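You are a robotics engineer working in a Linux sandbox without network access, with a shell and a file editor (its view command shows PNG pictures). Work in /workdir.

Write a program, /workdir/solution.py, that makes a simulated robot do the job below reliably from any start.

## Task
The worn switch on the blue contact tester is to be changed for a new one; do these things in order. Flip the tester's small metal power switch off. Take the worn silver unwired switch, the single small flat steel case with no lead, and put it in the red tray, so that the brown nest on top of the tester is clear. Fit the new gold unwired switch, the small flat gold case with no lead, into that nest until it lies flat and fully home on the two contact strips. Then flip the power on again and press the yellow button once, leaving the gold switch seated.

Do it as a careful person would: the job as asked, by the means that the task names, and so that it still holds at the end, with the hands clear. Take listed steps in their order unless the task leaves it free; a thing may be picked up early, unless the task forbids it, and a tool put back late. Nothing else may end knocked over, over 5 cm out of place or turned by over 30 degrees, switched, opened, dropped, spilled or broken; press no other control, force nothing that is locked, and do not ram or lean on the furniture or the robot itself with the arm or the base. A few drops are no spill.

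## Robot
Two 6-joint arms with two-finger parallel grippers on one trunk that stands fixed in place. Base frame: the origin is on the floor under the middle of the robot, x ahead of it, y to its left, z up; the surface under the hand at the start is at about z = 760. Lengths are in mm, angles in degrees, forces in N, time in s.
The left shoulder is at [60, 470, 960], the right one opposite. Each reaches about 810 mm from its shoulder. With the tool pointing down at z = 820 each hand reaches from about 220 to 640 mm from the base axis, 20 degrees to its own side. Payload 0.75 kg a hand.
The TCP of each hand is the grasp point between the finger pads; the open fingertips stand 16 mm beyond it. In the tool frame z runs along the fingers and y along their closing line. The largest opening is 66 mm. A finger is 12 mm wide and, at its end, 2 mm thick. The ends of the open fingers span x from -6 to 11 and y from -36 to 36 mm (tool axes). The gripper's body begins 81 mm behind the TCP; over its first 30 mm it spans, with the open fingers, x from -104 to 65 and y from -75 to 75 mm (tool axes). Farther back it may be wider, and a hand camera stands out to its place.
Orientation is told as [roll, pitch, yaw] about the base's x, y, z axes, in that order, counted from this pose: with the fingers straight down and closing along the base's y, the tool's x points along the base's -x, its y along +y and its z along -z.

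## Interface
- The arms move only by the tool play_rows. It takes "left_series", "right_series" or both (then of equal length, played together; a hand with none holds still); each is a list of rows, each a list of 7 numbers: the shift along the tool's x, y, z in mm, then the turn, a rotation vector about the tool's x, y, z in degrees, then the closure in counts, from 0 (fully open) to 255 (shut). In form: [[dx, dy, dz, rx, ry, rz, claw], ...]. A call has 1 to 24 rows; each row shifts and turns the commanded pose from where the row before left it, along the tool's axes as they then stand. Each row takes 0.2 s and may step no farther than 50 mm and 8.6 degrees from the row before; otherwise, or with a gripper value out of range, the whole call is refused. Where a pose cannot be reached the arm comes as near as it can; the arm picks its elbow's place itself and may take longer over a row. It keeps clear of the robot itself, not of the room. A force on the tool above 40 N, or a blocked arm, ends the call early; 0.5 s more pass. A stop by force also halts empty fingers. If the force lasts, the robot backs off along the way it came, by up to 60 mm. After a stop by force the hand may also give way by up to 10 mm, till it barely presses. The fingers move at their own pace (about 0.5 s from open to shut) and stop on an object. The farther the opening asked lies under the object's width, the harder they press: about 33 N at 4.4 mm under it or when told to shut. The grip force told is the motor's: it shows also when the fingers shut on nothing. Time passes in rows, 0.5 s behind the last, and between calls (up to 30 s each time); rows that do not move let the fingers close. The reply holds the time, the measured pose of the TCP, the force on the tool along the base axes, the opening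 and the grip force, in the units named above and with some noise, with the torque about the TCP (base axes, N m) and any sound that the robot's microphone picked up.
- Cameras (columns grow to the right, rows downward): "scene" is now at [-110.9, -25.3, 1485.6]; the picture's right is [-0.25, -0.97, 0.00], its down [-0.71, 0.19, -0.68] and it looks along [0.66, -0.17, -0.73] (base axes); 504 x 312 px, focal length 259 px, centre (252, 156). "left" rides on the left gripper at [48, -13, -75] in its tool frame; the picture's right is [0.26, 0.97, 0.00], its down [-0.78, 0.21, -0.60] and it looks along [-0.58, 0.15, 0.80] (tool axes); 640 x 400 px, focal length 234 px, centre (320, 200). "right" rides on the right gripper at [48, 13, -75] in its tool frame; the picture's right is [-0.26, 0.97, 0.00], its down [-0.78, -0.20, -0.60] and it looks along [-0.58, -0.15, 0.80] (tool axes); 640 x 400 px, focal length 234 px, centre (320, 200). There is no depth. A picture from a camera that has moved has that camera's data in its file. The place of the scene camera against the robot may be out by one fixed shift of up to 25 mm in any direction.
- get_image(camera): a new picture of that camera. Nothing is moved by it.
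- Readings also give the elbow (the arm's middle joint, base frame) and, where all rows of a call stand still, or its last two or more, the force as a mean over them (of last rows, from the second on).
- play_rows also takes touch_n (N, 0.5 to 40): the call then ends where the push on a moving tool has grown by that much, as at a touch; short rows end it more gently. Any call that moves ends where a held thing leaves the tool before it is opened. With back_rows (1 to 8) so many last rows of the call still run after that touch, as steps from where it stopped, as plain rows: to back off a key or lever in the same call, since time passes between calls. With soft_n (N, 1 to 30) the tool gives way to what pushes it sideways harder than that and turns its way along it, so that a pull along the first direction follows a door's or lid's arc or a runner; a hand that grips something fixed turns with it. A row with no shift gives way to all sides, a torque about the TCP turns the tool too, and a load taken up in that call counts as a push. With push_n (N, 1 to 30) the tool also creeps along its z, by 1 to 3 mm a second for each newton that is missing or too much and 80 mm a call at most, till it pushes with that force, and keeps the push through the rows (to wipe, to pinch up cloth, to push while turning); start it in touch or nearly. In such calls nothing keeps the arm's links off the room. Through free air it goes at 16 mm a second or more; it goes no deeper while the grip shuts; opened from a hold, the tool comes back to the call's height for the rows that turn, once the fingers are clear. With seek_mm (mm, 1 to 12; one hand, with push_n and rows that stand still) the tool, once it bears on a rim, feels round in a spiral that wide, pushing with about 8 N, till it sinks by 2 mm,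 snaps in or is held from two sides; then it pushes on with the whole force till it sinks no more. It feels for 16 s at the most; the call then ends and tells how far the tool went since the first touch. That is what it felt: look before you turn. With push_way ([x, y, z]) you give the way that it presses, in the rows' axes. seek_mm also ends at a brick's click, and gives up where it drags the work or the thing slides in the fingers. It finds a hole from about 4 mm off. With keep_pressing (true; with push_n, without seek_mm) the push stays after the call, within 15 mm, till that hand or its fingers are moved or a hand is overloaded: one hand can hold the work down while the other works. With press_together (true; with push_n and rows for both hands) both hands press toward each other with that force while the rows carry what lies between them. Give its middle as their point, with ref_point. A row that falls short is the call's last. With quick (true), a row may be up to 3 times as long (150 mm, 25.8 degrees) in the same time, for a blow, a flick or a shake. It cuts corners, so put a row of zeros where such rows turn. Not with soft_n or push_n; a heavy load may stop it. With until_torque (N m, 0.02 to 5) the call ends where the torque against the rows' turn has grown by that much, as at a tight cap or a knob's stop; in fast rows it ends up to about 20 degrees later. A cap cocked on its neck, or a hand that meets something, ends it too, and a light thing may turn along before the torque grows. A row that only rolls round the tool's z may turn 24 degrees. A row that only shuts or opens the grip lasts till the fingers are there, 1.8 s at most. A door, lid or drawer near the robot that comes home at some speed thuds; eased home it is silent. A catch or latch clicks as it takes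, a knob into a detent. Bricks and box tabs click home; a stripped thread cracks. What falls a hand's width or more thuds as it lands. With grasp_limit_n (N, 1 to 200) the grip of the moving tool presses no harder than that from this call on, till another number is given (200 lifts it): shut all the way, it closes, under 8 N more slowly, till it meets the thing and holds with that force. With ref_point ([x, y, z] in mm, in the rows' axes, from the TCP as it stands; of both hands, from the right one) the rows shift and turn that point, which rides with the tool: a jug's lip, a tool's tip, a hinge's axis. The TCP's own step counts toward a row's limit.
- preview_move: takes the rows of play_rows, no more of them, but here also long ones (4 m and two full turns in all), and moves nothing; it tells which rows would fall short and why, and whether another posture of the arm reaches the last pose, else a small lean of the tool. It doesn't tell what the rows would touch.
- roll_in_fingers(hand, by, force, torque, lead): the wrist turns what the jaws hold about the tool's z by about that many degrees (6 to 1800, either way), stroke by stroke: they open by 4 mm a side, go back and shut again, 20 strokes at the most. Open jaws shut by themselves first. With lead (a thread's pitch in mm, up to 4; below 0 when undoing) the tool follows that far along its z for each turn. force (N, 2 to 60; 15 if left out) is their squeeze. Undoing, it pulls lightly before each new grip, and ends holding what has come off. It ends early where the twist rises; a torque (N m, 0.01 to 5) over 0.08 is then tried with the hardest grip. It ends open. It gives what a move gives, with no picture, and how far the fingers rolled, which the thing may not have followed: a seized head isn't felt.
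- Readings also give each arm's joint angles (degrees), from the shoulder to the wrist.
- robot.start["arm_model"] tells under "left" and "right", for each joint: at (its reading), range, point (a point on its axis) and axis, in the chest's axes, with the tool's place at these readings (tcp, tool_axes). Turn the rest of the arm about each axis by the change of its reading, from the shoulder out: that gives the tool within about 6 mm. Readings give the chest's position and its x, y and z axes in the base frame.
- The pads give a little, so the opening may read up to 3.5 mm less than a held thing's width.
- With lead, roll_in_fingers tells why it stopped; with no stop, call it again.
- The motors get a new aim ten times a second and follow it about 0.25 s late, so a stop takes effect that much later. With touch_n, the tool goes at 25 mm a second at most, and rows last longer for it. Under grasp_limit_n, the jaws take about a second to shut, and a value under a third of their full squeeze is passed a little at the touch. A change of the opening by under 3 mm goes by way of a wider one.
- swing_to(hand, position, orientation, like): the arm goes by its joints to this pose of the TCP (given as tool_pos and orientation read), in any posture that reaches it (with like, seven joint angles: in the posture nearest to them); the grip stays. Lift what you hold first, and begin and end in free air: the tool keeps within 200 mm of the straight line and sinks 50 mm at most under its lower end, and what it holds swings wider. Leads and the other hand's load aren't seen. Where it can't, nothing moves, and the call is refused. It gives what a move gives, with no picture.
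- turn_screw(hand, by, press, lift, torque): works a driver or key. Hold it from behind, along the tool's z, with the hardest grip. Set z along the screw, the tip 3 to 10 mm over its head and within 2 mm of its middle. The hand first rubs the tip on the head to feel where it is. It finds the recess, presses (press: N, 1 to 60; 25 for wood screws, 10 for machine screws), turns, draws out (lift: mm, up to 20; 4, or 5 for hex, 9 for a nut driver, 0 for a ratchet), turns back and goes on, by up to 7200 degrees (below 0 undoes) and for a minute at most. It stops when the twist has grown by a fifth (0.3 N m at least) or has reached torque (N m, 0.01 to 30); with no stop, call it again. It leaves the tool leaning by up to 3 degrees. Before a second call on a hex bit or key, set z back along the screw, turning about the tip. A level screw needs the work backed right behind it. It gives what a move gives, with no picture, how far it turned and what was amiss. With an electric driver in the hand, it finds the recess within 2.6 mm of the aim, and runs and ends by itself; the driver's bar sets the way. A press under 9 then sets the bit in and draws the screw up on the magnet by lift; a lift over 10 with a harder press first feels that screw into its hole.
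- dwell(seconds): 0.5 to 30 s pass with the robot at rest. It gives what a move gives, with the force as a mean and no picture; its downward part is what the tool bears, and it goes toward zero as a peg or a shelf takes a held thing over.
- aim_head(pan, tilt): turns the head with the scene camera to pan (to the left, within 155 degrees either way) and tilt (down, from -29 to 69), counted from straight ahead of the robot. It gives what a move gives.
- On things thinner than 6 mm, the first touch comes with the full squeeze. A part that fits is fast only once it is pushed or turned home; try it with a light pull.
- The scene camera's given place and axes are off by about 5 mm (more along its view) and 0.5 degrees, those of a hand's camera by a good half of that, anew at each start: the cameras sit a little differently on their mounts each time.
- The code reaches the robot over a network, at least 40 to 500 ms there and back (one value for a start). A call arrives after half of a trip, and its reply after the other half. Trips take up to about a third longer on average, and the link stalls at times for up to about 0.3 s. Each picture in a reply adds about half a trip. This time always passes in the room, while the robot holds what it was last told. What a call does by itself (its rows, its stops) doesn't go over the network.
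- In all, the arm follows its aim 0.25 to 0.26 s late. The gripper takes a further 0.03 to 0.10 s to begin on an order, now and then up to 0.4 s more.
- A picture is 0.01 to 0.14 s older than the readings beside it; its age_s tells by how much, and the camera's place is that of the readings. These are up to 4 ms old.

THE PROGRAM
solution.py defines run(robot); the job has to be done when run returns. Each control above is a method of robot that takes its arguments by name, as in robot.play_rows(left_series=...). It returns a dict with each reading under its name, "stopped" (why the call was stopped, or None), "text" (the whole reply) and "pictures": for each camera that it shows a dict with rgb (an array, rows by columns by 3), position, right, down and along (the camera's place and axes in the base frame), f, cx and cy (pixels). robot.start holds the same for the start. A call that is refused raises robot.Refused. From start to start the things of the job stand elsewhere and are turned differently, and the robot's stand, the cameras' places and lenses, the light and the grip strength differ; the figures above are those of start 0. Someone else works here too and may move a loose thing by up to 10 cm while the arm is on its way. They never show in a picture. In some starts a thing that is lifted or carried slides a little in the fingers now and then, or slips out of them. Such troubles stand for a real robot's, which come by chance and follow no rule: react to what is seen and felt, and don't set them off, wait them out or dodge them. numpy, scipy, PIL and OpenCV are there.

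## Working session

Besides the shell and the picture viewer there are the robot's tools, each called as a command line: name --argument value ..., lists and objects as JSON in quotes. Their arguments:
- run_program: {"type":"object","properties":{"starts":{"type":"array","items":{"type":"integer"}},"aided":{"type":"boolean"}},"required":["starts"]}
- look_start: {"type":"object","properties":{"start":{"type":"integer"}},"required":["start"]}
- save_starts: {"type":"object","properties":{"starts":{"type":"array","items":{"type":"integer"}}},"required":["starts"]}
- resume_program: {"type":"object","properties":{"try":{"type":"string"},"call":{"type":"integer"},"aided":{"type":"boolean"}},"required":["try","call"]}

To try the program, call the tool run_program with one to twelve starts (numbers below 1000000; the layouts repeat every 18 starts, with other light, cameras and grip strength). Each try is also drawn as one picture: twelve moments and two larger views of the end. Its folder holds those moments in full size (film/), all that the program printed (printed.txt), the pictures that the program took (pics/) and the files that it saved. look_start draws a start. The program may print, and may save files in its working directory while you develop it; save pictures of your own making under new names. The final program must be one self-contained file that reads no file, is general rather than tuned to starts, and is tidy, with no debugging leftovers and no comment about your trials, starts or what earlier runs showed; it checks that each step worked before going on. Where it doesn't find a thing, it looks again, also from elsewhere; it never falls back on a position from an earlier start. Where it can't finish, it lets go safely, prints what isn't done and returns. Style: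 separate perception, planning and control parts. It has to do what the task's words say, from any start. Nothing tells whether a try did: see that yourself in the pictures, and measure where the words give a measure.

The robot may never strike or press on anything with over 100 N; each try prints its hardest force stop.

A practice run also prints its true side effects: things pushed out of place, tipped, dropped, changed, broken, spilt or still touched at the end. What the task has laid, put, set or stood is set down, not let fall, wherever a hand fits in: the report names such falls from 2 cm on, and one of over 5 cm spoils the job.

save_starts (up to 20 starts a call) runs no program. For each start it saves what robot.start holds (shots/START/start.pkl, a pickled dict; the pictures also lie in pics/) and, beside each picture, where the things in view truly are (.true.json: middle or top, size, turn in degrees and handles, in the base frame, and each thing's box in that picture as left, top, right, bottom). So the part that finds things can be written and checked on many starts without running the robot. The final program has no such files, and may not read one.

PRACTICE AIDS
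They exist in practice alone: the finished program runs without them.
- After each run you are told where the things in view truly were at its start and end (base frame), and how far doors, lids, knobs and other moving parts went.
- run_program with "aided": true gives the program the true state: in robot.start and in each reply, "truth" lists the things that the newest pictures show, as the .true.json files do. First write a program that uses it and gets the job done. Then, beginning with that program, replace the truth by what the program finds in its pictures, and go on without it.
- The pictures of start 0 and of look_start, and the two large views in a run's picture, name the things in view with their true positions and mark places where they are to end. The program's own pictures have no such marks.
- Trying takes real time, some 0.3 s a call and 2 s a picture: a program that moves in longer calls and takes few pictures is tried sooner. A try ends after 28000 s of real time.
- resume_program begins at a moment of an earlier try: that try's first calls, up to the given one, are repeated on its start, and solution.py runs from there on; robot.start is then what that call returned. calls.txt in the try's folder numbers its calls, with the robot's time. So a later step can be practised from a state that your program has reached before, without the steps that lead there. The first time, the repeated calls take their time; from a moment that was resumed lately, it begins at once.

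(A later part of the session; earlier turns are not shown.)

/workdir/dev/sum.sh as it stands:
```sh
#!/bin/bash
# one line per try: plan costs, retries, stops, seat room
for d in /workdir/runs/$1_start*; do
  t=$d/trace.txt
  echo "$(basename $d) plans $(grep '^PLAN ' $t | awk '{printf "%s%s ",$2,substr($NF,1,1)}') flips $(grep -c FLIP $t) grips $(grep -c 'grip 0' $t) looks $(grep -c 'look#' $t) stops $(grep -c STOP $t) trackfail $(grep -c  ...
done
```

run_program --starts '[1062,1021,1084,1024,1018,1041,1044,1086,1009,1014,1019,1043]'

```text
start 1062: the program ran to its end; ended at 430 s after 326 calls; force stops 0; side effects: none; picture: runs/048_start1062/film.png
truly, at the start (base frame, mm): tester power switch middle [501.0, -43.0, 839.0], turned to 18.0 degrees (shut -18.0, open 18.0); unwired switch middle [500.0, 65.0, 836.0], turned -90.0 degrees; red parts tray top [320.0, -170.0, 763.0], turned -90.0 degrees; unwired switch middle [340.0, 50.0, 764.0], turned -90.0 degrees; tester nest top [500.0, 82.0, 830.0], turned -90.0 degrees; test button middle [497.0, 10.0, 827.0], slid to -0.0 (shut 0.0, open 4.0); parts tray middle [320.0, -170.0, 780.0], turned -90.0 degrees; wired switch middle [314.0, 399.0, 843.0], turned -47.0 degrees; heat dial middle [514.0, -281.0, 845.0], turned to 0.0 degrees (shut 0.0, open 180.0); switch bunch middle [473.0, 380.0, 789.0], turned -90.0 degrees; white sleeve bunch middle [475.0, 408.0, 822.0], turned -87.0 degrees; switch bunch middle [536.0, 332.0, 805.0], turned -90.0 degrees; wired switch middle [327.0, 450.0, 805.0], turned -159.0 degrees; steel case middle [267.0, 431.0, 764.0], turned -110.0 degrees; wired switch middle [346.0, 494.0, 858.0], turned -72.0 degrees; switch bunch middle [463.0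, 459.0, 821.0], turned -90.0 degrees
truly, at the end (base frame, mm): unwired switch middle [338.0, 131.0, 764.0], turned -91.0 degrees; red parts tray top [320.0, -170.0, 763.0], turned -90.0 degrees; unwired switch middle [340.0, 50.0, 764.0], turned -90.0 degrees; tester nest top [500.0, 82.0, 830.0], turned -90.0 degrees; wired switch middle [314.0, 399.0, 843.0], turned -47.0 degrees; wired switch middle [346.0, 494.0, 858.0], turned -72.0 degrees; wired switch middle [328.0, 546.0, 870.0], turned -100.0 degrees; wired switch middle [401.0, 516.0, 858.0], turned -91.0 degrees; wired switch middle [386.0, 548.0, 857.0], turned -75.0 degrees; white sleeve bunch middle [475.0, 408.0, 822.0], turned -87.0 degrees; switch bunch middle [463.0, 459.0, 821.0], turned -90.0 degrees; wired switch middle [310.0, 513.0, 789.0], turned -81.0 degrees; cooling fan switch middle [510.0, -336.0, 852.0], turned to -18.0 degrees (shut -18.0, open 18.0); switch bunch middle [473.0, 380.0, 789.0], turned -90.0 degrees; switch lead middle [464.0, 522.0, 845.0]; steel case middle [283.0, 513.0, 764.0], turned -106.0 degrees
truly, parts that move: tester power switch turns from -18 (shut) to 18 (open) degrees: 18 at the start, -18 to 18 on the way, -18 at the end; test button slides from 0 (shut) to 4 (open) mm: -0 at the start, -0 to -0 on the way, -0 at the end; heat dial turns from 0 (shut) to 180 (open) degrees: 0 at the start, 0 to 0 on the way, 0 at the end; cooling fan switch turns from -18 (shut) to 18 (open) degrees: -18 at the start, -18 to -18 on the way, -18 at the end
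stopped because the silver switch could not be put in its place; not done: put the silver switch in the red tray, seat the gold switch in the nest, switch the power on, press the yellow button

start 1021: the program ran to its end; ended at 203 s after 152 calls; force stops 0; side effects: none; picture: runs/048_start1021/film.png
truly, at the start (base frame, mm): unwired switch middle [500.0, 215.0, 836.0], turned -90.0 degrees; red parts tray top [359.0, -132.0, 763.0], turned -82.0 degrees; unwired switch middle [376.0, 145.0, 764.0], turned 113.0 degrees; tester nest top [500.0, 232.0, 830.0], turned -90.0 degrees; test button middle [497.0, 160.0, 827.0], slid to -0.0 (shut 0.0, open 4.0); parts tray middle [359.0, -132.0, 780.0], turned -82.0 degrees; heat dial middle [514.0, -131.0, 845.0], turned to 0.0 degrees (shut 0.0, open 180.0); cooling fan switch middle [510.0, -186.0, 852.0], turned to -18.0 degrees (shut -18.0, open 18.0); wired switch middle [314.0, 549.0, 843.0], turned -47.0 degrees; switch bunch middle [536.0, 482.0, 805.0], turned -90.0 degrees; switch bunch middle [473.0, 530.0, 789.0], turned -90.0 degrees; white sleeve bunch middle [475.0, 558.0, 822.0], turned -87.0 degrees; white sleeve bunch middle [540.0, 529.0, 828.0], turned -91.0 degrees; switch bunch middle [463.0, 609.0, 821.0], turned -90.0 degrees
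truly, at the end (base frame, mm): tester power switch middle [501.0, 107.0, 839.0], turned to 18.0 degrees (shut -18.0, open 18.0); unwired switch middle [357.0, -131.0, 768.0], turned -61.0 degrees; red parts tray top [359.0, -132.0, 763.0], turned -82.0 degrees; unwired switch middle [500.0, 232.0, 834.0], turned 89.0 degrees; tester nest top [500.0, 232.0, 830.0], turned -90.0 degrees; test button middle [497.0, 160.0, 827.0], slid to -0.0 (shut 0.0, open 4.0); wired switch middle [314.0, 549.0, 843.0], turned -47.0 degrees; wired switch middle [327.0, 600.0, 805.0], turned -159.0 degrees; white sleeve bunch middle [475.0, 558.0, 822.0], turned -87.0 degrees; wired switch middle [346.0, 644.0, 858.0], turned -72.0 degrees; switch bunch middle [473.0, 530.0, 789.0], turned -90.0 degrees; steel case middle [267.0, 581.0, 764.0], turned -110.0 degrees; switch bunch middle [463.0, 609.0, 821.0], turned -90.0 degrees; parts tray middle [359.0, -132.0, 780.0], turned -82.0 degrees; switch bunch middle [536.0, 482.0, 805.0], turned -90.0 degrees; white sleeve bunch middle [540.0, 529.0, 828.0], turned -91.0 degrees
truly, parts that move: test button slides from 0 (shut) to 4 (open) mm: -0 at the start, -0 to 4 on the way, -0 at the end; heat dial turns from 0 (shut) to 180 (open) degrees: 0 at the start, 0 to 0 on the way, 0 at the end; cooling fan switch turns from -18 (shut) to 18 (open) degrees: -18 at the start, -18 to -18 on the way, -18 at the end; tester power switch turns from -18 (shut) to 18 (open) degrees: 18 at the start, -18 to 18 on the way, 18 at the end

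start 1084: the program ran to its end; ended at 145 s after 114 calls; force stops 0; side effects: none; picture: runs/048_start1084/film.png
truly, at the start (base frame, mm): unwired switch middle [562.0, 239.0, 836.0], turned -125.0 degrees; red parts tray top [418.0, 73.0, 763.0], turned 126.0 degrees; unwired switch middle [322.0, 285.0, 764.0], turned 101.0 degrees; tester nest top [550.0, 232.0, 830.0], turned -90.0 degrees; parts tray middle [418.0, 73.0, 780.0], turned 126.0 degrees; heat dial middle [564.0, -131.0, 845.0], turned to 0.0 degrees (shut 0.0, open 180.0); cooling fan switch middle [560.0, -186.0, 852.0], turned to -18.0 degrees (shut -18.0, open 18.0); wired switch middle [364.0, 549.0, 843.0], turned -47.0 degrees
truly, at the end (base frame, mm): tester power switch middle [551.0, 107.0, 839.0], turned to 18.0 degrees (shut -18.0, open 18.0); unwired switch middle [427.0, 69.0, 768.0], turned -126.0 degrees; red parts tray top [418.0, 73.0, 763.0], turned 125.0 degrees; unwired switch middle [550.0, 233.0, 834.0], turned 90.0 degrees; tester nest top [550.0, 232.0, 830.0], turned -90.0 degrees; test button middle [547.0, 160.0, 827.0], slid to -0.0 (shut 0.0, open 4.0); wired switch middle [364.0, 549.0, 843.0], turned -47.0 degrees; wired switch middle [396.0, 644.0, 858.0], turned -72.0 degrees; steel case middle [317.0, 581.0, 764.0], turned -110.0 degrees; white sleeve bunch middle [525.0, 558.0, 822.0], turned -87.0 degrees; switch bunch middle [523.0, 530.0, 789.0], turned -90.0 degrees; switch bunch middle [513.0, 609.0, 821.0], turned -90.0 degrees; wired switch middle [381.0, 688.0, 862.0], turned -76.0 degrees; wired switch middle [378.0, 696.0, 870.0], turned -100.0 degrees; wired switch middle [451.0, 666.0, 858.0], turned -91.0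 degrees; switch bunch middle [586.0, 482.0, 805.0], turned -90.0 degrees
truly, parts that move: heat dial turns from 0 (shut) to 180 (open) degrees: 0 at the start, 0 to 0 on the way, 0 at the end; cooling fan switch turns from -18 (shut) to 18 (open) degrees: -18 at the start, -18 to -18 on the way, -18 at the end; tester power switch turns from -18 (shut) to 18 (open) degrees: 18 at the start, -18 to 18 on the way, 18 at the end; test button slides from 0 (shut) to 4 (open) mm: -0 at the start, -0 to 4 on the way, -0 at the end

start 1024: the program ran to its end; ended at 206 s after 132 calls; force stops 0; side effects: none; picture: runs/048_start1024/film.png
truly, at the start (base frame, mm): tester power switch middle [501.0, -43.0, 839.0], turned to 18.0 degrees (shut -18.0, open 18.0); unwired switch middle [505.0, 97.0, 836.0], turned 62.0 degrees; red parts tray top [356.0, -97.0, 763.0], turned 64.0 degrees; unwired switch middle [280.0, 42.0, 764.0], turned -171.0 degrees; tester nest top [500.0, 82.0, 830.0], turned -90.0 degrees; test button middle [497.0, 10.0, 827.0], slid to -0.0 (shut 0.0, open 4.0); parts tray middle [356.0, -97.0, 780.0], turned 64.0 degrees; wired switch middle [314.0, 399.0, 843.0], turned -47.0 degrees; heat dial middle [514.0, -281.0, 845.0], turned to 0.0 degrees (shut 0.0, open 180.0); switch bunch middle [473.0, 380.0, 789.0], turned -90.0 degrees; white sleeve bunch middle [475.0, 408.0, 822.0], turned -87.0 degrees; switch bunch middle [536.0, 332.0, 805.0], turned -90.0 degrees
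truly, at the end (base frame, mm): tester power switch middle [501.0, -43.0, 839.0], turned to 18.0 degrees (shut -18.0, open 18.0); unwired switch middle [364.0, -98.0, 768.0], turned 60.0 degrees; red parts tray top [356.0, -97.0, 763.0], turned 64.0 degrees; unwired switch middle [498.0, 83.0, 834.0], turned -91.0 degrees; tester nest top [500.0, 82.0, 830.0], turned -90.0 degrees; test button middle [497.0, 10.0, 827.0], slid to -0.0 (shut 0.0, open 4.0); wired switch middle [346.0, 494.0, 858.0], turned -72.0 degrees; wired switch middle [328.0, 546.0, 870.0], turned -100.0 degrees; wired switch middle [401.0, 516.0, 858.0], turned -91.0 degrees; wired switch middle [386.0, 548.0, 857.0], turned -75.0 degrees; white sleeve bunch middle [475.0, 408.0, 822.0], turned -87.0 degrees; switch bunch middle [463.0, 459.0, 821.0], turned -90.0 degrees; wired switch middle [310.0, 513.0, 789.0], turned -81.0 degrees; cooling fan switch middle [510.0, -336.0, 852.0], turned to -18.0 degrees (shut -18.0, open 18.0); switch bunch middle [473.0, 380.0, 789.0], turned -90.0 degrees; heat dial middle [514.0, -281.0, 845.0], turned to 0.0 degrees (shut 0.0, open 180.0)
truly, parts that move: tester power switch turns from -18 (shut) to 18 (open) degrees: 18 at the start, -18 to 18 on the way, 18 at the end; test button slides from 0 (shut) to 4 (open) mm: -0 at the start, -0 to 4 on the way, -0 at the end; heat dial turns from 0 (shut) to 180 (open) degrees: 0 at the start, 0 to 0 on the way, 0 at the end; cooling fan switch turns from -18 (shut) to 18 (open) degrees: -18 at the start, -18 to -18 on the way, -18 at the end

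start 1018: the program ran to its end; ended at 276 s after 164 calls; force stops 0; side effects: none; picture: runs/048_start1018/film.png
truly, at the start (base frame, mm): tester power switch middle [501.0, 7.0, 839.0], turned to 18.0 degrees (shut -18.0, open 18.0); unwired switch middle [500.0, 115.0, 836.0], turned -90.0 degrees; red parts tray top [320.0, -120.0, 763.0], turned -90.0 degrees; unwired switch middle [340.0, 100.0, 764.0], turned -90.0 degrees; tester nest top [500.0, 132.0, 830.0], turned -90.0 degrees; parts tray middle [320.0, -120.0, 780.0], turned -90.0 degrees; wired switch middle [314.0, 449.0, 843.0], turned -47.0 degrees; white sleeve bunch middle [475.0, 458.0, 822.0], turned -87.0 degrees; switch bunch middle [473.0, 430.0, 789.0], turned -90.0 degrees; switch bunch middle [536.0, 382.0, 805.0], turned -90.0 degrees; heat dial middle [514.0, -231.0, 845.0], turned to 0.0 degrees (shut 0.0, open 180.0); white sleeve bunch middle [540.0, 429.0, 828.0], turned -91.0 degrees; switch bunch middle [464.0, 509.0, 821.0], turned -90.0 degrees; cooling fan switch middle [510.0, -286.0, 852.0], turned to -18.0 degrees (shut -18.0, open 18.0); wired switch middle [327.0, 500.0, 805.0], turned -159.0 degrees; wired switch middle [346.0, 544.0, 858.0], turned -72.0 degrees
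truly, at the end (base frame, mm): tester power switch middle [501.0, 7.0, 839.0], turned to 18.0 degrees (shut -18.0, open 18.0); unwired switch middle [324.0, -118.0, 768.0], turned -57.0 degrees; red parts tray top [321.0, -118.0, 763.0], turned -90.0 degrees; unwired switch middle [500.0, 132.0, 834.0], turned -90.0 degrees; tester nest top [500.0, 132.0, 830.0], turned -90.0 degrees; test button middle [497.0, 60.0, 827.0], slid to -0.0 (shut 0.0, open 4.0); wired switch middle [314.0, 449.0, 843.0], turned -47.0 degrees; wired switch middle [346.0, 544.0, 858.0], turned -72.0 degrees; cooling fan switch middle [510.0, -286.0, 852.0], turned to -18.0 degrees (shut -18.0, open 18.0); wired switch middle [332.0, 588.0, 862.0], turned -76.0 degrees; wired switch middle [328.0, 596.0, 870.0], turned -100.0 degrees; white sleeve bunch middle [475.0, 458.0, 822.0], turned -87.0 degrees; heat dial middle [514.0, -231.0, 845.0], turned to 0.0 degrees (shut 0.0, open 180.0); wired switch middle [401.0, 566.0, 858.0], turned -91.0 degrees; switch bunch middle [464.0, 509.0, 821.0], turned -90.0 degrees; switch bunch middle [473.0, 430.0, 789.0], turned -90.0 degrees
truly, parts that move: tester power switch turns from -18 (shut) to 18 (open) degrees: 18 at the start, -18 to 18 on the way, 18 at the end; heat dial turns from 0 (shut) to 180 (open) degrees: 0 at the start, 0 to 0 on the way, 0 at the end; cooling fan switch turns from -18 (shut) to 18 (open) degrees: -18 at the start, -18 to -18 on the way, -18 at the end; test button slides from 0 (shut) to 4 (open) mm: -0 at the start, -0 to 4 on the way, -0 at the end

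start 1041: the program ran to its end; ended at 289 s after 174 calls; force stops 0; side effects: none; picture: runs/048_start1041/film.png
truly, at the start (base frame, mm): unwired switch middle [550.0, 65.0, 836.0], turned -90.0 degrees; red parts tray top [370.0, -170.0, 763.0], turned -90.0 degrees; unwired switch middle [390.0, 50.0, 764.0], turned -90.0 degrees; tester nest top [550.0, 82.0, 830.0], turned -90.0 degrees; test button middle [547.0, 10.0, 827.0], slid to -0.0 (shut 0.0, open 4.0); parts tray middle [370.0, -170.0, 780.0], turned -90.0 degrees; wired switch middle [364.0, 399.0, 843.0], turned -47.0 degrees; heat dial middle [564.0, -281.0, 845.0], turned to 0.0 degrees (shut 0.0, open 180.0); cooling fan switch middle [560.0, -336.0, 852.0], turned to -18.0 degrees (shut -18.0, open 18.0); white sleeve bunch middle [525.0, 408.0, 822.0], turned -87.0 degrees; switch bunch middle [523.0, 380.0, 789.0], turned -90.0 degrees; wired switch middle [377.0, 450.0, 805.0], turned -159.0 degrees; wired switch middle [396.0, 494.0, 858.0], turned -72.0 degrees; switch bunch middle [586.0, 332.0, 805.0], turned -90.0 degrees; steel case middle [317.0, 431.0, 764.0], turned -110.0 degrees; switch bunch middle [514.0, 459.0, 821.0], turned -90.0 degrees
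truly, at the end (base frame, mm): tester power switch middle [551.0, -43.0, 839.0], turned to 18.0 degrees (shut -18.0, open 18.0); unwired switch middle [365.0, -173.0, 768.0], turned -59.0 degrees; red parts tray top [370.0, -170.0, 763.0], turned -90.0 degrees; unwired switch middle [551.0, 81.0, 834.0], turned -91.0 degrees; tester nest top [550.0, 82.0, 830.0], turned -90.0 degrees; test button middle [547.0, 10.0, 827.0], slid to -0.0 (shut 0.0, open 4.0); wired switch middle [364.0, 399.0, 843.0], turned -47.0 degrees; wired switch middle [396.0, 494.0, 858.0], turned -72.0 degrees; wired switch middle [378.0, 546.0, 870.0], turned -100.0 degrees; steel case middle [317.0, 431.0, 764.0], turned -110.0 degrees; wired switch middle [451.0, 516.0, 858.0], turned -91.0 degrees; wired switch middle [360.0, 513.0, 789.0], turned -81.0 degrees; white sleeve bunch middle [525.0, 408.0, 822.0], turned -87.0 degrees; switch bunch middle [514.0, 459.0, 821.0], turned -90.0 degrees; steel case middle [333.0, 513.0, 764.0], turned -106.0 degrees; cooling fan switch middle [560.0, -336.0, 852.0], turned to -18.0 degrees (shut -18.0, open 18.0)
truly, parts that move: test button slides from 0 (shut) to 4 (open) mm: -0 at the start, -0 to 4 on the way, -0 at the end; heat dial turns from 0 (shut) to 180 (open) degrees: 0 at the start, 0 to 0 on the way, 0 at the end; cooling fan switch turns from -18 (shut) to 18 (open) degrees: -18 at the start, -18 to -18 on the way, -18 at the end; tester power switch turns from -18 (shut) to 18 (open) degrees: 18 at the start, -18 to 18 on the way, 18 at the end

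start 1044: the program ran to its end; ended at 241 s after 166 calls; force stops 0; side effects: none; picture: runs/048_start1044/film.png
truly, at the start (base frame, mm): unwired switch middle [500.0, 65.0, 836.0], turned -90.0 degrees; red parts tray top [320.0, -170.0, 763.0], turned -90.0 degrees; unwired switch middle [340.0, 50.0, 764.0], turned -90.0 degrees; tester nest top [500.0, 82.0, 830.0], turned -90.0 degrees; test button middle [497.0, 10.0, 827.0], slid to -0.0 (shut 0.0, open 4.0); parts tray middle [320.0, -170.0, 780.0], turned -90.0 degrees; heat dial middle [514.0, -281.0, 845.0], turned to 0.0 degrees (shut 0.0, open 180.0); wired switch middle [314.0, 399.0, 843.0], turned -47.0 degrees; switch bunch middle [473.0, 380.0, 789.0], turned -90.0 degrees; white sleeve bunch middle [475.0, 408.0, 822.0], turned -87.0 degrees; switch bunch middle [536.0, 332.0, 805.0], turned -90.0 degrees; wired switch middle [327.0, 450.0, 805.0], turned -159.0 degrees; wired switch middle [346.0, 494.0, 858.0], turned -72.0 degrees
truly, at the end (base frame, mm): tester power switch middle [501.0, -43.0, 839.0], turned to 18.0 degrees (shut -18.0, open 18.0); unwired switch middle [325.0, -170.0, 768.0], turned 180.0 degrees; red parts tray top [321.0, -170.0, 763.0], turned -90.0 degrees; unwired switch middle [500.0, 82.0, 834.0], turned -90.0 degrees; tester nest top [500.0, 82.0, 830.0], turned -90.0 degrees; test button middle [497.0, 10.0, 827.0], slid to -0.0 (shut 0.0, open 4.0); wired switch middle [314.0, 399.0, 843.0], turned -47.0 degrees; wired switch middle [346.0, 494.0, 858.0], turned -72.0 degrees; wired switch middle [328.0, 546.0, 870.0], turned -100.0 degrees; wired switch middle [401.0, 516.0, 858.0], turned -91.0 degrees; wired switch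 middle [386.0, 548.0, 857.0], turned -75.0 degrees; white sleeve bunch middle [475.0, 408.0, 822.0], turned -87.0 degrees; switch bunch middle [464.0, 459.0, 821.0], turned -90.0 degrees; steel case middle [267.0, 431.0, 764.0], turned -110.0 degrees; wired switch middle [310.0, 513.0, 789.0], turned -81.0 degrees; cooling fan switch middle [510.0, -336.0, 852.0], turned to -18.0 degrees (shut -18.0, open 18.0)
truly, parts that move: test button slides from 0 (shut) to 4 (open) mm: -0 at the start, -0 to 4 on the way, -0 at the end; heat dial turns from 0 (shut) to 180 (open) degrees: 0 at the start, 0 to 0 on the way, 0 at the end; tester power switch turns from -18 (shut) to 18 (open) degrees: 18 at the start, -18 to 18 on the way, 18 at the end; cooling fan switch turns from -18 (shut) to 18 (open) degrees: -18 at the start, -18 to -18 on the way, -18 at the end

start 1086: the program ran to its end; ended at 424 s after 308 calls; force stops 0; side effects: none; picture: runs/048_start1086/film.png
truly, at the start (base frame, mm): tester power switch middle [501.0, -93.0, 839.0], turned to 18.0 degrees (shut -18.0, open 18.0); unwired switch middle [511.0, 37.0, 836.0], turned -70.0 degrees; red parts tray top [361.0, -174.0, 763.0], turned -114.0 degrees; unwired switch middle [263.0, -16.0, 764.0], turned 167.0 degrees; tester nest top [500.0, 32.0, 830.0], turned -90.0 degrees; parts tray middle [361.0, -174.0, 780.0], turned -114.0 degrees; wired switch middle [314.0, 349.0, 843.0], turned -47.0 degrees; heat dial middle [514.0, -331.0, 845.0], turned to 0.0 degrees (shut 0.0, open 180.0); switch bunch middle [473.0, 330.0, 789.0], turned -90.0 degrees; white sleeve bunch middle [475.0, 358.0, 822.0], turned -87.0 degrees; switch bunch middle [536.0,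 282.0, 805.0], turned -90.0 degrees; wired switch middle [327.0, 400.0, 805.0], turned -159.0 degrees; wired switch middle [346.0, 444.0, 858.0], turned -72.0 degrees; steel case middle [267.0, 381.0, 764.0], turned -110.0 degrees; switch bunch middle [463.0, 409.0, 821.0], turned -90.0 degrees; white sleeve bunch middle [540.0, 329.0, 828.0], turned -91.0 degrees
truly, at the end (base frame, mm): tester power switch middle [501.0, -93.0, 839.0], turned to 18.0 degrees (shut -18.0, open 18.0); unwired switch middle [365.0, -176.0, 768.0], turned 34.0 degrees; red parts tray top [366.0, -173.0, 763.0], turned -111.0 degrees; unwired switch middle [499.0, 33.0, 834.0], turned -90.0 degrees; tester nest top [500.0, 32.0, 830.0], turned -90.0 degrees; test button middle [497.0, -40.0, 827.0], slid to -0.0 (shut 0.0, open 4.0); wired switch middle [346.0, 444.0, 858.0], turned -72.0 degrees; wired switch middle [328.0, 496.0, 870.0], turned -100.0 degrees; wired switch middle [386.0, 498.0, 857.0], turned -75.0 degrees; switch bunch middle [463.0, 409.0, 821.0], turned -90.0 degrees; white sleeve bunch middle [475.0, 358.0, 822.0], turned -87.0 degrees; steel case middle [283.0, 463.0, 764.0], turned -106.0 degrees; cooling fan switch middle [510.0, -386.0, 852.0], turned to -18.0 degrees (shut -18.0, open 18.0); heat dial middle [514.0, -331.0, 845.0], turned to 0.0 degrees (shut 0.0, open 180.0); switch lead middle [488.0, 454.0, 843.0]; switch bunch middle [473.0, 330.0, 789.0], turned -90.0 degrees
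truly, parts that move: tester power switch turns from -18 (shut) to 18 (open) degrees: 18 at the start, -18 to 18 on the way, 18 at the end; heat dial turns from 0 (shut) to 180 (open) degrees: 0 at the start, 0 to 0 on the way, 0 at the end; test button slides from 0 (shut) to 4 (open) mm: -0 at the start, -0 to 4 on the way, -0 at the end; cooling fan switch turns from -18 (shut) to 18 (open) degrees: -18 at the start, -18 to -18 on the way, -18 at the end

start 1009: the program ran to its end; ended at 309 s after 207 calls; force stops 0; side effects: none; picture: runs/048_start1009/film.png
truly, at the start (base frame, mm): tester power switch middle [501.0, -93.0, 839.0], turned to 18.0 degrees (shut -18.0, open 18.0); unwired switch middle [500.0, 15.0, 836.0], turned -90.0 degrees; red parts tray top [320.0, -220.0, 763.0], turned -90.0 degrees; unwired switch middle [340.0, 0.0, 764.0], turned -90.0 degrees; tester nest top [500.0, 32.0, 830.0], turned -90.0 degrees; test button middle [497.0, -40.0, 827.0], slid to -0.0 (shut 0.0, open 4.0); parts tray middle [320.0, -220.0, 780.0], turned -90.0 degrees; heat dial middle [514.0, -331.0, 845.0], turned to 0.0 degrees (shut 0.0, open 180.0); wired switch middle [314.0, 349.0, 843.0], turned -47.0 degrees; switch bunch middle [473.0, 330.0, 789.0], turned -90.0 degrees; white sleeve bunch middle [475.0, 358.0, 822.0], turned -87.0 degrees; switch bunch middle [536.0, 282.0, 805.0], turned -90.0 degrees; wired switch middle [327.0, 400.0, 805.0], turned -159.0 degrees; wired switch middle [346.0, 444.0, 858.0], turned -72.0 degrees; steel case middle [267.0, 381.0, 764.0], turned -110.0 degrees; switch bunch middle [463.0, 409.0, 821.0], turned -90.0 degrees
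truly, at the end (base frame, mm): tester power switch middle [501.0, -93.0, 839.0], turned to 18.0 degrees (shut -18.0, open 18.0); unwired switch middle [322.0, -223.0, 768.0], turned 153.0 degrees; red parts tray top [321.0, -221.0, 763.0], turned -90.0 degrees; unwired switch middle [499.0, 32.0, 834.0], turned -92.0 degrees; tester nest top [500.0, 32.0, 830.0], turned -90.0 degrees; test button middle [497.0, -40.0, 827.0], slid to -0.0 (shut 0.0, open 4.0); wired switch middle [314.0, 349.0, 843.0], turned -47.0 degrees; wired switch middle [346.0, 444.0, 858.0], turned -72.0 degrees; wired switch middle [328.0, 496.0, 870.0], turned -100.0 degrees; wired switch middle [401.0, 466.0, 858.0], turned -91.0 degrees; wired switch middle [386.0, 498.0, 857.0], turned -75.0 degrees; wired switch middle [310.0, 463.0, 789.0], turned -81.0 degrees; cooling fan switch middle [510.0, -386.0, 852.0], turned to -18.0 degrees (shut -18.0, open 18.0); steel case middle [267.0, 381.0, 764.0], turned -110.0 degrees; switch bunch middle [463.0, 409.0, 821.0], turned -90.0 degrees; heat dial middle [514.0, -331.0, 845.0], turned to 0.0 degrees (shut 0.0, open 180.0)
truly, parts that move: tester power switch turns from -18 (shut) to 18 (open) degrees: 18 at the start, -18 to 18 on the way, 18 at the end; test button slides from 0 (shut) to 4 (open) mm: -0 at the start, -0 to 4 on the way, -0 at the end; heat dial turns from 0 (shut) to 180 (open) degrees: 0 at the start, 0 to 0 on the way, 0 at the end; cooling fan switch turns from -18 (shut) to 18 (open) degrees: -18 at the start, -18 to -18 on the way, -18 at the end

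start 1014: the program ran to its end; ended at 324 s after 192 calls; force stops 0; side effects: none; picture: runs/048_start1014/film.png
truly, at the start (base frame, mm): tester power switch middle [501.0, -93.0, 839.0], turned to 18.0 degrees (shut -18.0, open 18.0); unwired switch middle [511.0, 37.0, 836.0], turned -70.0 degrees; red parts tray top [361.0, -174.0, 763.0], turned -114.0 degrees; unwired switch middle [263.0, -16.0, 764.0], turned 167.0 degrees; tester nest top [500.0, 32.0, 830.0], turned -90.0 degrees; test button middle [497.0, -40.0, 827.0], slid to -0.0 (shut 0.0, open 4.0); parts tray middle [361.0, -174.0, 780.0], turned -114.0 degrees; heat dial middle [514.0, -331.0, 845.0], turned to 0.0 degrees (shut 0.0, open 180.0); wired switch middle [314.0, 349.0, 843.0], turned -47.0 degrees; switch bunch middle [473.0, 330.0, 789.0], turned -90.0 degrees; switch bunch middle [536.0, 282.0, 805.0], turned -90.0 degrees; white sleeve bunch middle [475.0, 358.0, 822.0], turned -87.0 degrees; wired switch middle [327.0, 400.0, 805.0], turned -159.0 degrees; switch bunch middle [464.0, 409.0, 821.0], turned -90.0 degrees; wired switch middle [346.0, 444.0, 858.0], turned -72.0 degrees; steel case middle [267.0, 381.0, 764.0], turned -110.0 degrees
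truly, at the end (base frame, mm): tester power switch middle [501.0, -93.0, 839.0], turned to 18.0 degrees (shut -18.0, open 18.0); unwired switch middle [363.0, -172.0, 768.0], turned -58.0 degrees; red parts tray top [362.0, -173.0, 763.0], turned -114.0 degrees; unwired switch middle [500.0, 33.0, 834.0], turned -90.0 degrees; tester nest top [500.0, 32.0, 830.0], turned -90.0 degrees; test button middle [497.0, -40.0, 827.0], slid to -0.0 (shut 0.0, open 4.0); wired switch middle [314.0, 349.0, 843.0], turned -47.0 degrees; wired switch middle [346.0, 444.0, 858.0], turned -72.0 degrees; wired switch middle [328.0, 496.0, 870.0], turned -100.0 degrees; wired switch middle [332.0, 488.0, 862.0], turned -76.0 degrees; wired switch middle [401.0, 466.0, 858.0], turned -91.0 degrees; wired switch middle [386.0, 498.0, 857.0], turned -75.0 degrees; wired switch middle [310.0, 463.0, 789.0], turned -81.0 degrees; steel case middle [267.0, 381.0, 764.0], turned -110.0 degrees; switch bunch middle [464.0, 409.0, 821.0], turned -90.0 degrees; white sleeve bunch middle [475.0, 358.0, 822.0], turned -87.0 degrees
truly, parts that move: tester power switch turns from -18 (shut) to 18 (open) degrees: 18 at the start, -18 to 18 on the way, 18 at the end; test button slides from 0 (shut) to 4 (open) mm: -0 at the start, -0 to 4 on the way, -0 at the end; heat dial turns from 0 (shut) to 180 (open) degrees: 0 at the start, 0 to 0 on the way, 0 at the end; cooling fan switch turns from -18 (shut) to 18 (open) degrees: -18 at the start, -18 to -18 on the way, -18 at the end

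start 1019: the program ran to its end; ended at 219 s after 156 calls; force stops 0; side effects: none; picture: runs/048_start1019/film.png
truly, at the start (base frame, mm): unwired switch middle [550.0, 115.0, 836.0], turned -90.0 degrees; red parts tray top [370.0, -120.0, 763.0], turned -90.0 degrees; unwired switch middle [390.0, 100.0, 764.0], turned -90.0 degrees; tester nest top [550.0, 132.0, 830.0], turned -90.0 degrees; test button middle [547.0, 60.0, 827.0], slid to -0.0 (shut 0.0, open 4.0); wired switch middle [364.0, 449.0, 843.0], turned -47.0 degrees; parts tray middle [370.0, -120.0, 780.0], turned -90.0 degrees; switch bunch middle [523.0, 430.0, 789.0], turned -90.0 degrees; switch bunch middle [586.0, 382.0, 805.0], turned -90.0 degrees; white sleeve bunch middle [525.0, 458.0, 822.0], turned -87.0 degrees; wired switch middle [377.0, 500.0, 805.0], turned -159.0 degrees
truly, at the end (base frame, mm): tester power switch middle [551.0, 7.0, 839.0], turned to 18.0 degrees (shut -18.0, open 18.0); unwired switch middle [377.0, -120.0, 768.0], turned -149.0 degrees; red parts tray top [370.0, -120.0, 763.0], turned -90.0 degrees; unwired switch middle [550.0, 133.0, 834.0], turned -90.0 degrees; tester nest top [550.0, 132.0, 830.0], turned -90.0 degrees; test button middle [547.0, 60.0, 827.0], slid to -0.0 (shut 0.0, open 4.0); wired switch middle [396.0, 544.0, 858.0], turned -72.0 degrees; wired switch middle [378.0, 596.0, 870.0], turned -100.0 degrees; white sleeve bunch middle [525.0, 458.0, 822.0], turned -87.0 degrees; switch bunch middle [514.0, 509.0, 821.0], turned -90.0 degrees; cooling fan switch middle [560.0, -286.0, 852.0], turned to -18.0 degrees (shut -18.0, open 18.0); switch bunch middle [523.0, 430.0, 789.0], turned -90.0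 degrees; steel case middle [333.0, 563.0, 764.0], turned -106.0 degrees; heat dial middle [564.0, -231.0, 845.0], turned to 0.0 degrees (shut 0.0, open 180.0); parts tray middle [370.0, -120.0, 780.0], turned -90.0 degrees; white sleeve bunch middle [590.0, 429.0, 828.0], turned -91.0 degrees
truly, parts that move: test button slides from 0 (shut) to 4 (open) mm: -0 at the start, -0 to 4 on the way, -0 at the end; heat dial turns from 0 (shut) to 180 (open) degrees: 0 at the start, 0 to 0 on the way, 0 at the end; tester power switch turns from -18 (shut) to 18 (open) degrees: 18 at the start, -18 to 18 on the way, 18 at the end; cooling fan switch turns from -18 (shut) to 18 (open) degrees: -18 at the start, -18 to -18 on the way, -18 at the end

start 1043: the program ran to its end; ended at 282 s after 158 calls; force stops 0; side effects: none; picture: runs/048_start1043/film.png
truly, at the start (base frame, mm): tester power switch middle [501.0, -93.0, 839.0], turned to 18.0 degrees (shut -18.0, open 18.0); unwired switch middle [495.0, 33.0, 835.0], turned 8.0 degrees; red parts tray top [353.0, -190.0, 763.0], turned 159.0 degrees; unwired switch middle [354.0, 53.0, 764.0], turned -107.0 degrees; tester nest top [500.0, 32.0, 830.0], turned -90.0 degrees; test button middle [497.0, -40.0, 827.0], slid to -0.0 (shut 0.0, open 4.0); parts tray middle [353.0, -190.0, 780.0], turned 159.0 degrees; heat dial middle [514.0, -331.0, 845.0], turned to 0.0 degrees (shut 0.0, open 180.0); wired switch middle [314.0, 349.0, 843.0], turned -47.0 degrees; switch bunch middle [473.0, 330.0, 789.0], turned -90.0 degrees; switch bunch middle [536.0, 282.0, 805.0], turned -90.0 degrees; white sleeve bunch middle [475.0, 358.0, 822.0], turned -87.0 degrees; wired switch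 middle [327.0, 400.0, 805.0], turned -159.0 degrees; wired switch middle [346.0, 444.0, 858.0], turned -72.0 degrees; steel case middle [267.0, 381.0, 764.0], turned -110.0 degrees; switch bunch middle [463.0, 409.0, 821.0], turned -90.0 degrees
truly, at the end (base frame, mm): tester power switch middle [501.0, -93.0, 839.0], turned to 18.0 degrees (shut -18.0, open 18.0); unwired switch middle [352.0, -191.0, 768.0], turned 120.0 degrees; red parts tray top [354.0, -189.0, 763.0], turned 159.0 degrees; unwired switch middle [500.0, 31.0, 834.0], turned -90.0 degrees; tester nest top [500.0, 32.0, 830.0], turned -90.0 degrees; test button middle [497.0, -40.0, 827.0], slid to -0.0 (shut 0.0, open 4.0); wired switch middle [314.0, 349.0, 843.0], turned -47.0 degrees; wired switch middle [346.0, 444.0, 858.0], turned -72.0 degrees; wired switch middle [328.0, 496.0, 870.0], turned -100.0 degrees; wired switch middle [331.0, 488.0, 862.0], turned -76.0 degrees; wired switch middle [401.0, 466.0, 858.0], turned -91.0 degrees; wired switch middle [386.0, 498.0, 857.0], turned -75.0 degrees; wired switch middle [310.0, 463.0, 789.0], turned -81.0 degrees; steel case middle [267.0, 381.0, 764.0], turned -110.0 degrees; switch bunch middle [463.0, 409.0, 821.0], turned -90.0 degrees; white sleeve bunch middle [475.0, 358.0, 822.0], turned -87.0 degrees
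truly, parts that move: tester power switch turns from -18 (shut) to 18 (open) degrees: 18 at the start, -18 to 18 on the way, 18 at the end; test button slides from 0 (shut) to 4 (open) mm: -0 at the start, -0 to 4 on the way, -0 at the end; heat dial turns from 0 (shut) to 180 (open) degrees: 0 at the start, 0 to 0 on the way, 0 at the end; cooling fan switch turns from -18 (shut) to 18 (open) degrees: -18 at the start, -18 to -18 on the way, -18 at the end
```

```bash
cd /workdir; dev/sum.sh 048; grep -v '   move\|  grip\|fingers\|  correct\|  odd' runs/048_start1062/trace.txt | cut -c1-170 | head -120
```

```text
048_start1009 plans 75d 97d 103d  flips 2 grips 4 looks 45 stops 0 trackfail 0 room -0.03 0.06  clicks 3 thud 0
048_start1014 plans 56h 9d 109d 101d  flips 2 grips 5 looks 46 stops 0 trackfail 0 room -0.03 -0.01  clicks 3 thud 0
048_start1018 plans 17h 9d 59d  flips 2 grips 4 looks 39 stops 0 trackfail 0 room 0.09  clicks 3 thud 0
048_start1019 plans 32h 23d 76d  flips 2 grips 4 looks 35 stops 0 trackfail 0 room 0.10  clicks 3 thud 0
048_start1021 plans 6h 15d 57d  flips 2 grips 5 looks 37 stops 0 trackfail 0 room 0.19  clicks 3 thud 0
048_start1024 plans 46d 76d  flips 2 grips 3 looks 31 stops 0 trackfail 0 room 0.07  clicks 3 thud 0
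048_start1041 plans 54h 6d 90d  flips 3 grips 4 looks 39 stops 0 trackfail 0 room 0.07  clicks 4 thud 0
048_start1043 plans 51h 6d 101d  flips 2 grips 4 looks 36 stops 0 trackfail 0 room 0.02  clicks 3 thud 0
048_start1044 plans 24h 57d 68d  flips 2 grips 4 looks 35 stops 0 trackfail 0 room 0.08  clicks 3 thud 0
048_start1062 plans 22h 7h 7h 7h 7h 7h 7h 7h 7h 7h 7h 7h 7h 7h  flips 1 grips 14 looks 51 stops 0 trackfail 0 room  clicks 1 thud 0
048_start1084 plans 6d 67d  flips 2 grips 3 looks 29 stops 0 trackfail 0 room 0.14  clicks 3 thud 0
048_start1086 plans 61h 8d 13d 107d 100d 100d 101d 99d  flips 2 grips 10 looks 79 stops 1 trackfail 0 room -0.12 -0.08 -0.16 -0.10 0.07  clicks 3 thud 0
  tray [ 342. -176.  760.] y90.0 t0.0
 look#0 l tip[416.7  47.8 960. ] h-15 l19 w66.0
PRINT done: find the tester
 look#1 r tip[-86.4 -79.6 114.2] h30 l19 w66.0
 look#2 r tip[-84.8 -64.2  65.8] h15 l29 w66.0
FLIP_LEVER
 look#3 r tip[   3.3 -110.7   23. ] h61 l20 w66.0
 look#4 r tip[   3.9 -114.8    5.4] h61 l20 w35.9
  SOUND [('heard', 'click')]
 look#5 r tip[-47.7 -49.5  72.9] h30 l31 w66.0
  ink 0.01 seen 1.00
PRINT done: switch the power off
  leads [[0.0, 0.0]]
LOCATE silver
 look#6 r tip[-89.6 -36.4  72. ] h30 l30 w66.0
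  cases 832 | [  0.8 -17.2   0. ] y91.1 t0.0 q1.60 silver crowded
  cases 823 | [ 13.7 -12.7  -9.2] y85.4 t0.0 q1.51 silver crowded
 look#7 r tip[-22.8 -57.5  66.1] h45 l31 w66.0
  cases 760 | [ 25.6  23.6 -72. ] y88.7 t0.0 q1.56 None crowded | [ 57.2  71.1 -72. ] y-1.5 t0.0 q1.49 gold crowded
  cases 832 | [  0.6 -17.3   0. ] y88.7 t0.0 q1.79 silver crowded
  cases 823 | [ 8.9 -9.5 -9.2] y90.8 t0.0 q1.66 silver crowded | [-24.   97.6  -9.2] y85.5 t0.0 q1.52 glare crowded
FOUND [  0.6 -17.3   0. ] y88.7 t0.0 q1.79 silver
PLAN 22 ('left', 0, 16, 'skew', 0) handover
 look#8 l tip[-95.6 -37.4 114.7] h-15 l19 w66.0
 look#9 l tip[-52.3 -44.   71.6] h-15 l19 w66.0
PICK
 look#10 l tip[ -0.4 -18.1  24.8] h-0 l15 w48.1
  cases 832 | [  0.6 -17.1   0. ] y88.9 t0.0 q1.84 silver 
  cases 823 | [  8.4 -15.7  -9.2] y88.5 t0.0 q1.54 silver 
 look#11 l tip[  0.4 -16.5  12.8] h0 l16 w48.1
  cases 832 | [  0.6 -17.    0. ] y90.2 t0.0 q2.12 silver 
LAY_ASIDE
  touch 0.3946811098245462
LET_GO
  leads [[-158.0, 50.0]]
LOCATE silver
 look#12 l tip[-206.6   35.1   43.7] h0 l0 w65.8
  cases 760 | [-154.9   50.4  -72. ] y88.3 t0.0 q2.09 silver  | [-169.   167.4  -72. ] y149.8 t0.0 q1.50 silver 
  cases 832 | [-53.3 123.6   0. ] y172.9 t0.0 q1.63 silver crowded | [-66.9 127.7   0. ] y139.2 t0.0 q1.52 silver crowded
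  cases 823 | [-53.3 131.   -9.2] y80.7 t0.0 q1.65 silver crowded
FOUND [-154.9   50.4  -72. ] y88.3 t0.0 q2.09 silver
PLAN 7 ('left', 0, 0, 'skew', 0) handover
PICK
 look#13 l tip[-153.4   50.9  -42.2] h-0 l0 w47.8
  cases 760 | [-155.3   49.9  -72. ] y88.5 t0.0 q1.86 silver 
 look#14 l tip[-155.6   50.   -59.7] h-0 l0 w47.8
  cases 760 | [-155.1   50.   -72. ] y88.4 t0.0 q1.92 silver 
  touch 0.39893516922654726
LAY_ASIDE
  touch 0.39785531503196125
LET_GO
  leads [[-158.0, 51.0]]
LOCATE silver
 look#15 l tip[-207.7   36.    44. ] h0 l0 w65.8
  cases 760 | [-158.4   50.9  -72. ] y89.8 t0.0 q2.01 silver  | [-23.2  70.3 -72. ] y-177.2 t0.0 q1.62 silver 
  cases 832 | [-54.6 123.3   0. ] y172.6 t0.0 q1.66 silver crowded | [-68.8 126.2   0. ] y108.4 t0.0 q1.59 silver crowded
  cases 823 | [-59.7 136.4  -9.2] y154.5 t0.0 q1.64 silver crowded | [-190.   135.8   -9.2] y-118.8 t0.0 q1.56 silver 
FOUND [-158.4   50.9  -72. ] y89.8 t0.0 q2.01 silver
PLAN 7 ('left', 1, 0, 'skew', 0) handover
PICK
 look#16 l tip[-159.4   50.8  -41.3] h1 l0 w47.8
  cases 760 | [-158.4   50.5  -72. ] y89.1 t0.0 q1.89 silver 
 look#17 l tip[-158.8   51.   -60.4] h0 l0 w47.8
  cases 760 | [-158.2   50.9  -72. ] y89.3 t0.0 q1.95 silver 
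  touch 0.2991354628059071
LAY_ASIDE
  touch 0.29611423274582194
LET_GO
  leads [[-158.0, 51.0]]
LOCATE silver
 look#18 l tip[-208.1   37.8   44.5] h0 l0 w65.8
  cases 760 | [-159.    51.5  -72. ] y88.3 t0.0 q2.01 silver  | [-23.1  70.5 -72. ] y-178.7 t0.0 q1.52 silver 
  cases 832 | [-54.6 123.9   0. ] y172.9 t0.0 q1.54 silver crowded
  cases 823 | [-56.5 133.3  -9.2] y-113.5 t0.0 q1.59 silver crowded | [-188.2  134.4   -9.2] y148.0 t0.0 q1.49 silver 
FOUND [-159.    51.5  -72. ] y88.3 t0.0 q2.01 silver
PLAN 7 ('left', 0, 0, 'skew', 0) handover
PICK
 look#19 l tip[-159.1   51.1  -41.1] h-0 l1 w47.8
  cases 760 | [-159.2   51.3  -72. ] y88.6 t0.0 q1.92 silver 
 look#20 l tip[-160.7   52.3  -62. ] h-0 l0 w47.8
  cases 760 | [-159.2   51.1  -72. ] y88.3 t0.0 q1.91 silver 
  touch 0.3985493894032288
LAY_ASIDE
  touch 0.402479765561111
LET_GO
  leads [[-161.0, 52.0]]
LOCATE silver
 look#21 l tip[-211.6   40.    42.8] h-0 l0 w65.8
  cases 760 | [-159.7   52.1  -72. ] y88.3 t0.0 q1.95 silver 
  cases 832 | [-56.2 124.1   0. ] y170.4 t0.0 q1.69 silver crowded | [-71.1 123.6   0. ] y84.7 t0.0 q1.61 silver crowded
  cases 823 | [-58.8 131.3  -9.2] y155.5 t0.0 q1.57 silver crowded
FOUND [-159.7   52.1  -72. ] y88.3 t0.0 q1.95 silver
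PLAN 7 ('left', 0, 0, 'skew', 0) handover
PICK
 look#22 l tip[-160.4   50.8  -41.5] h-0 l1 w47.8
  cases 760 | [-159.8   52.   -72. ] y89.0 t0.0 q1.87 silver 
 look#23 l tip[-161.9   51.7  -58.9] h-0 l0 w47.8
  cases 760 | [-159.8   52.1  -72. ] y88.8 t0.0 q1.94 silver 
  touch 0.3010021038603554
LAY_ASIDE
  touch 0.2974378963934896
LET_GO
  leads [[-158.0, 51.0]]
LOCATE silver
 look#24 l tip[-208.6   38.5   43.2] h-0 l0 w65.8
  cases 760 | [-157.8   51.1  -72. ] y87.9 t0.0 q2.02 silver  | [-169.8  166.8  -72. ] y149.2 t0.0 q1.47 silver 
  cases 832 | [-69.8 127.2   0. ] y89.2 t0.0 q1.64 silver crowded | [-55.5 123.9   0. ] y167.9 t0.0 q1.64 silver crowded
  cases 823 | [-54.9 132.9  -9.2] y-113.2 t0.0 q1.59 silver crowded | [-188.9  135.    -9.2] y147.8 t0.0 q1.49 silver 
FOUND [-157.8   51.1  -72. ] y87.9 t0.0 q2.02 silver
PLAN 7 ('left', -1, 0, 'skew', 0) handover
PICK
 look#25 l tip[-158.7   52.6  -41.4] h-1 l0 w47.8
  cases 760 | [-157.7   50.5  -72. ] y88.1 t0.0 q1.90 silver 
 look#26 l tip[-158.8   51.7  -61.2] h-1 l0 w47.8
  cases 760 | [-157.5   50.6  -72. ] y88.0 t0.0 q1.87 silver 
  touch 0.3091252813136407
LAY_ASIDE
  touch 0.3987821044164548
LET_GO
  leads [[-161.0, 53.0]]
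```

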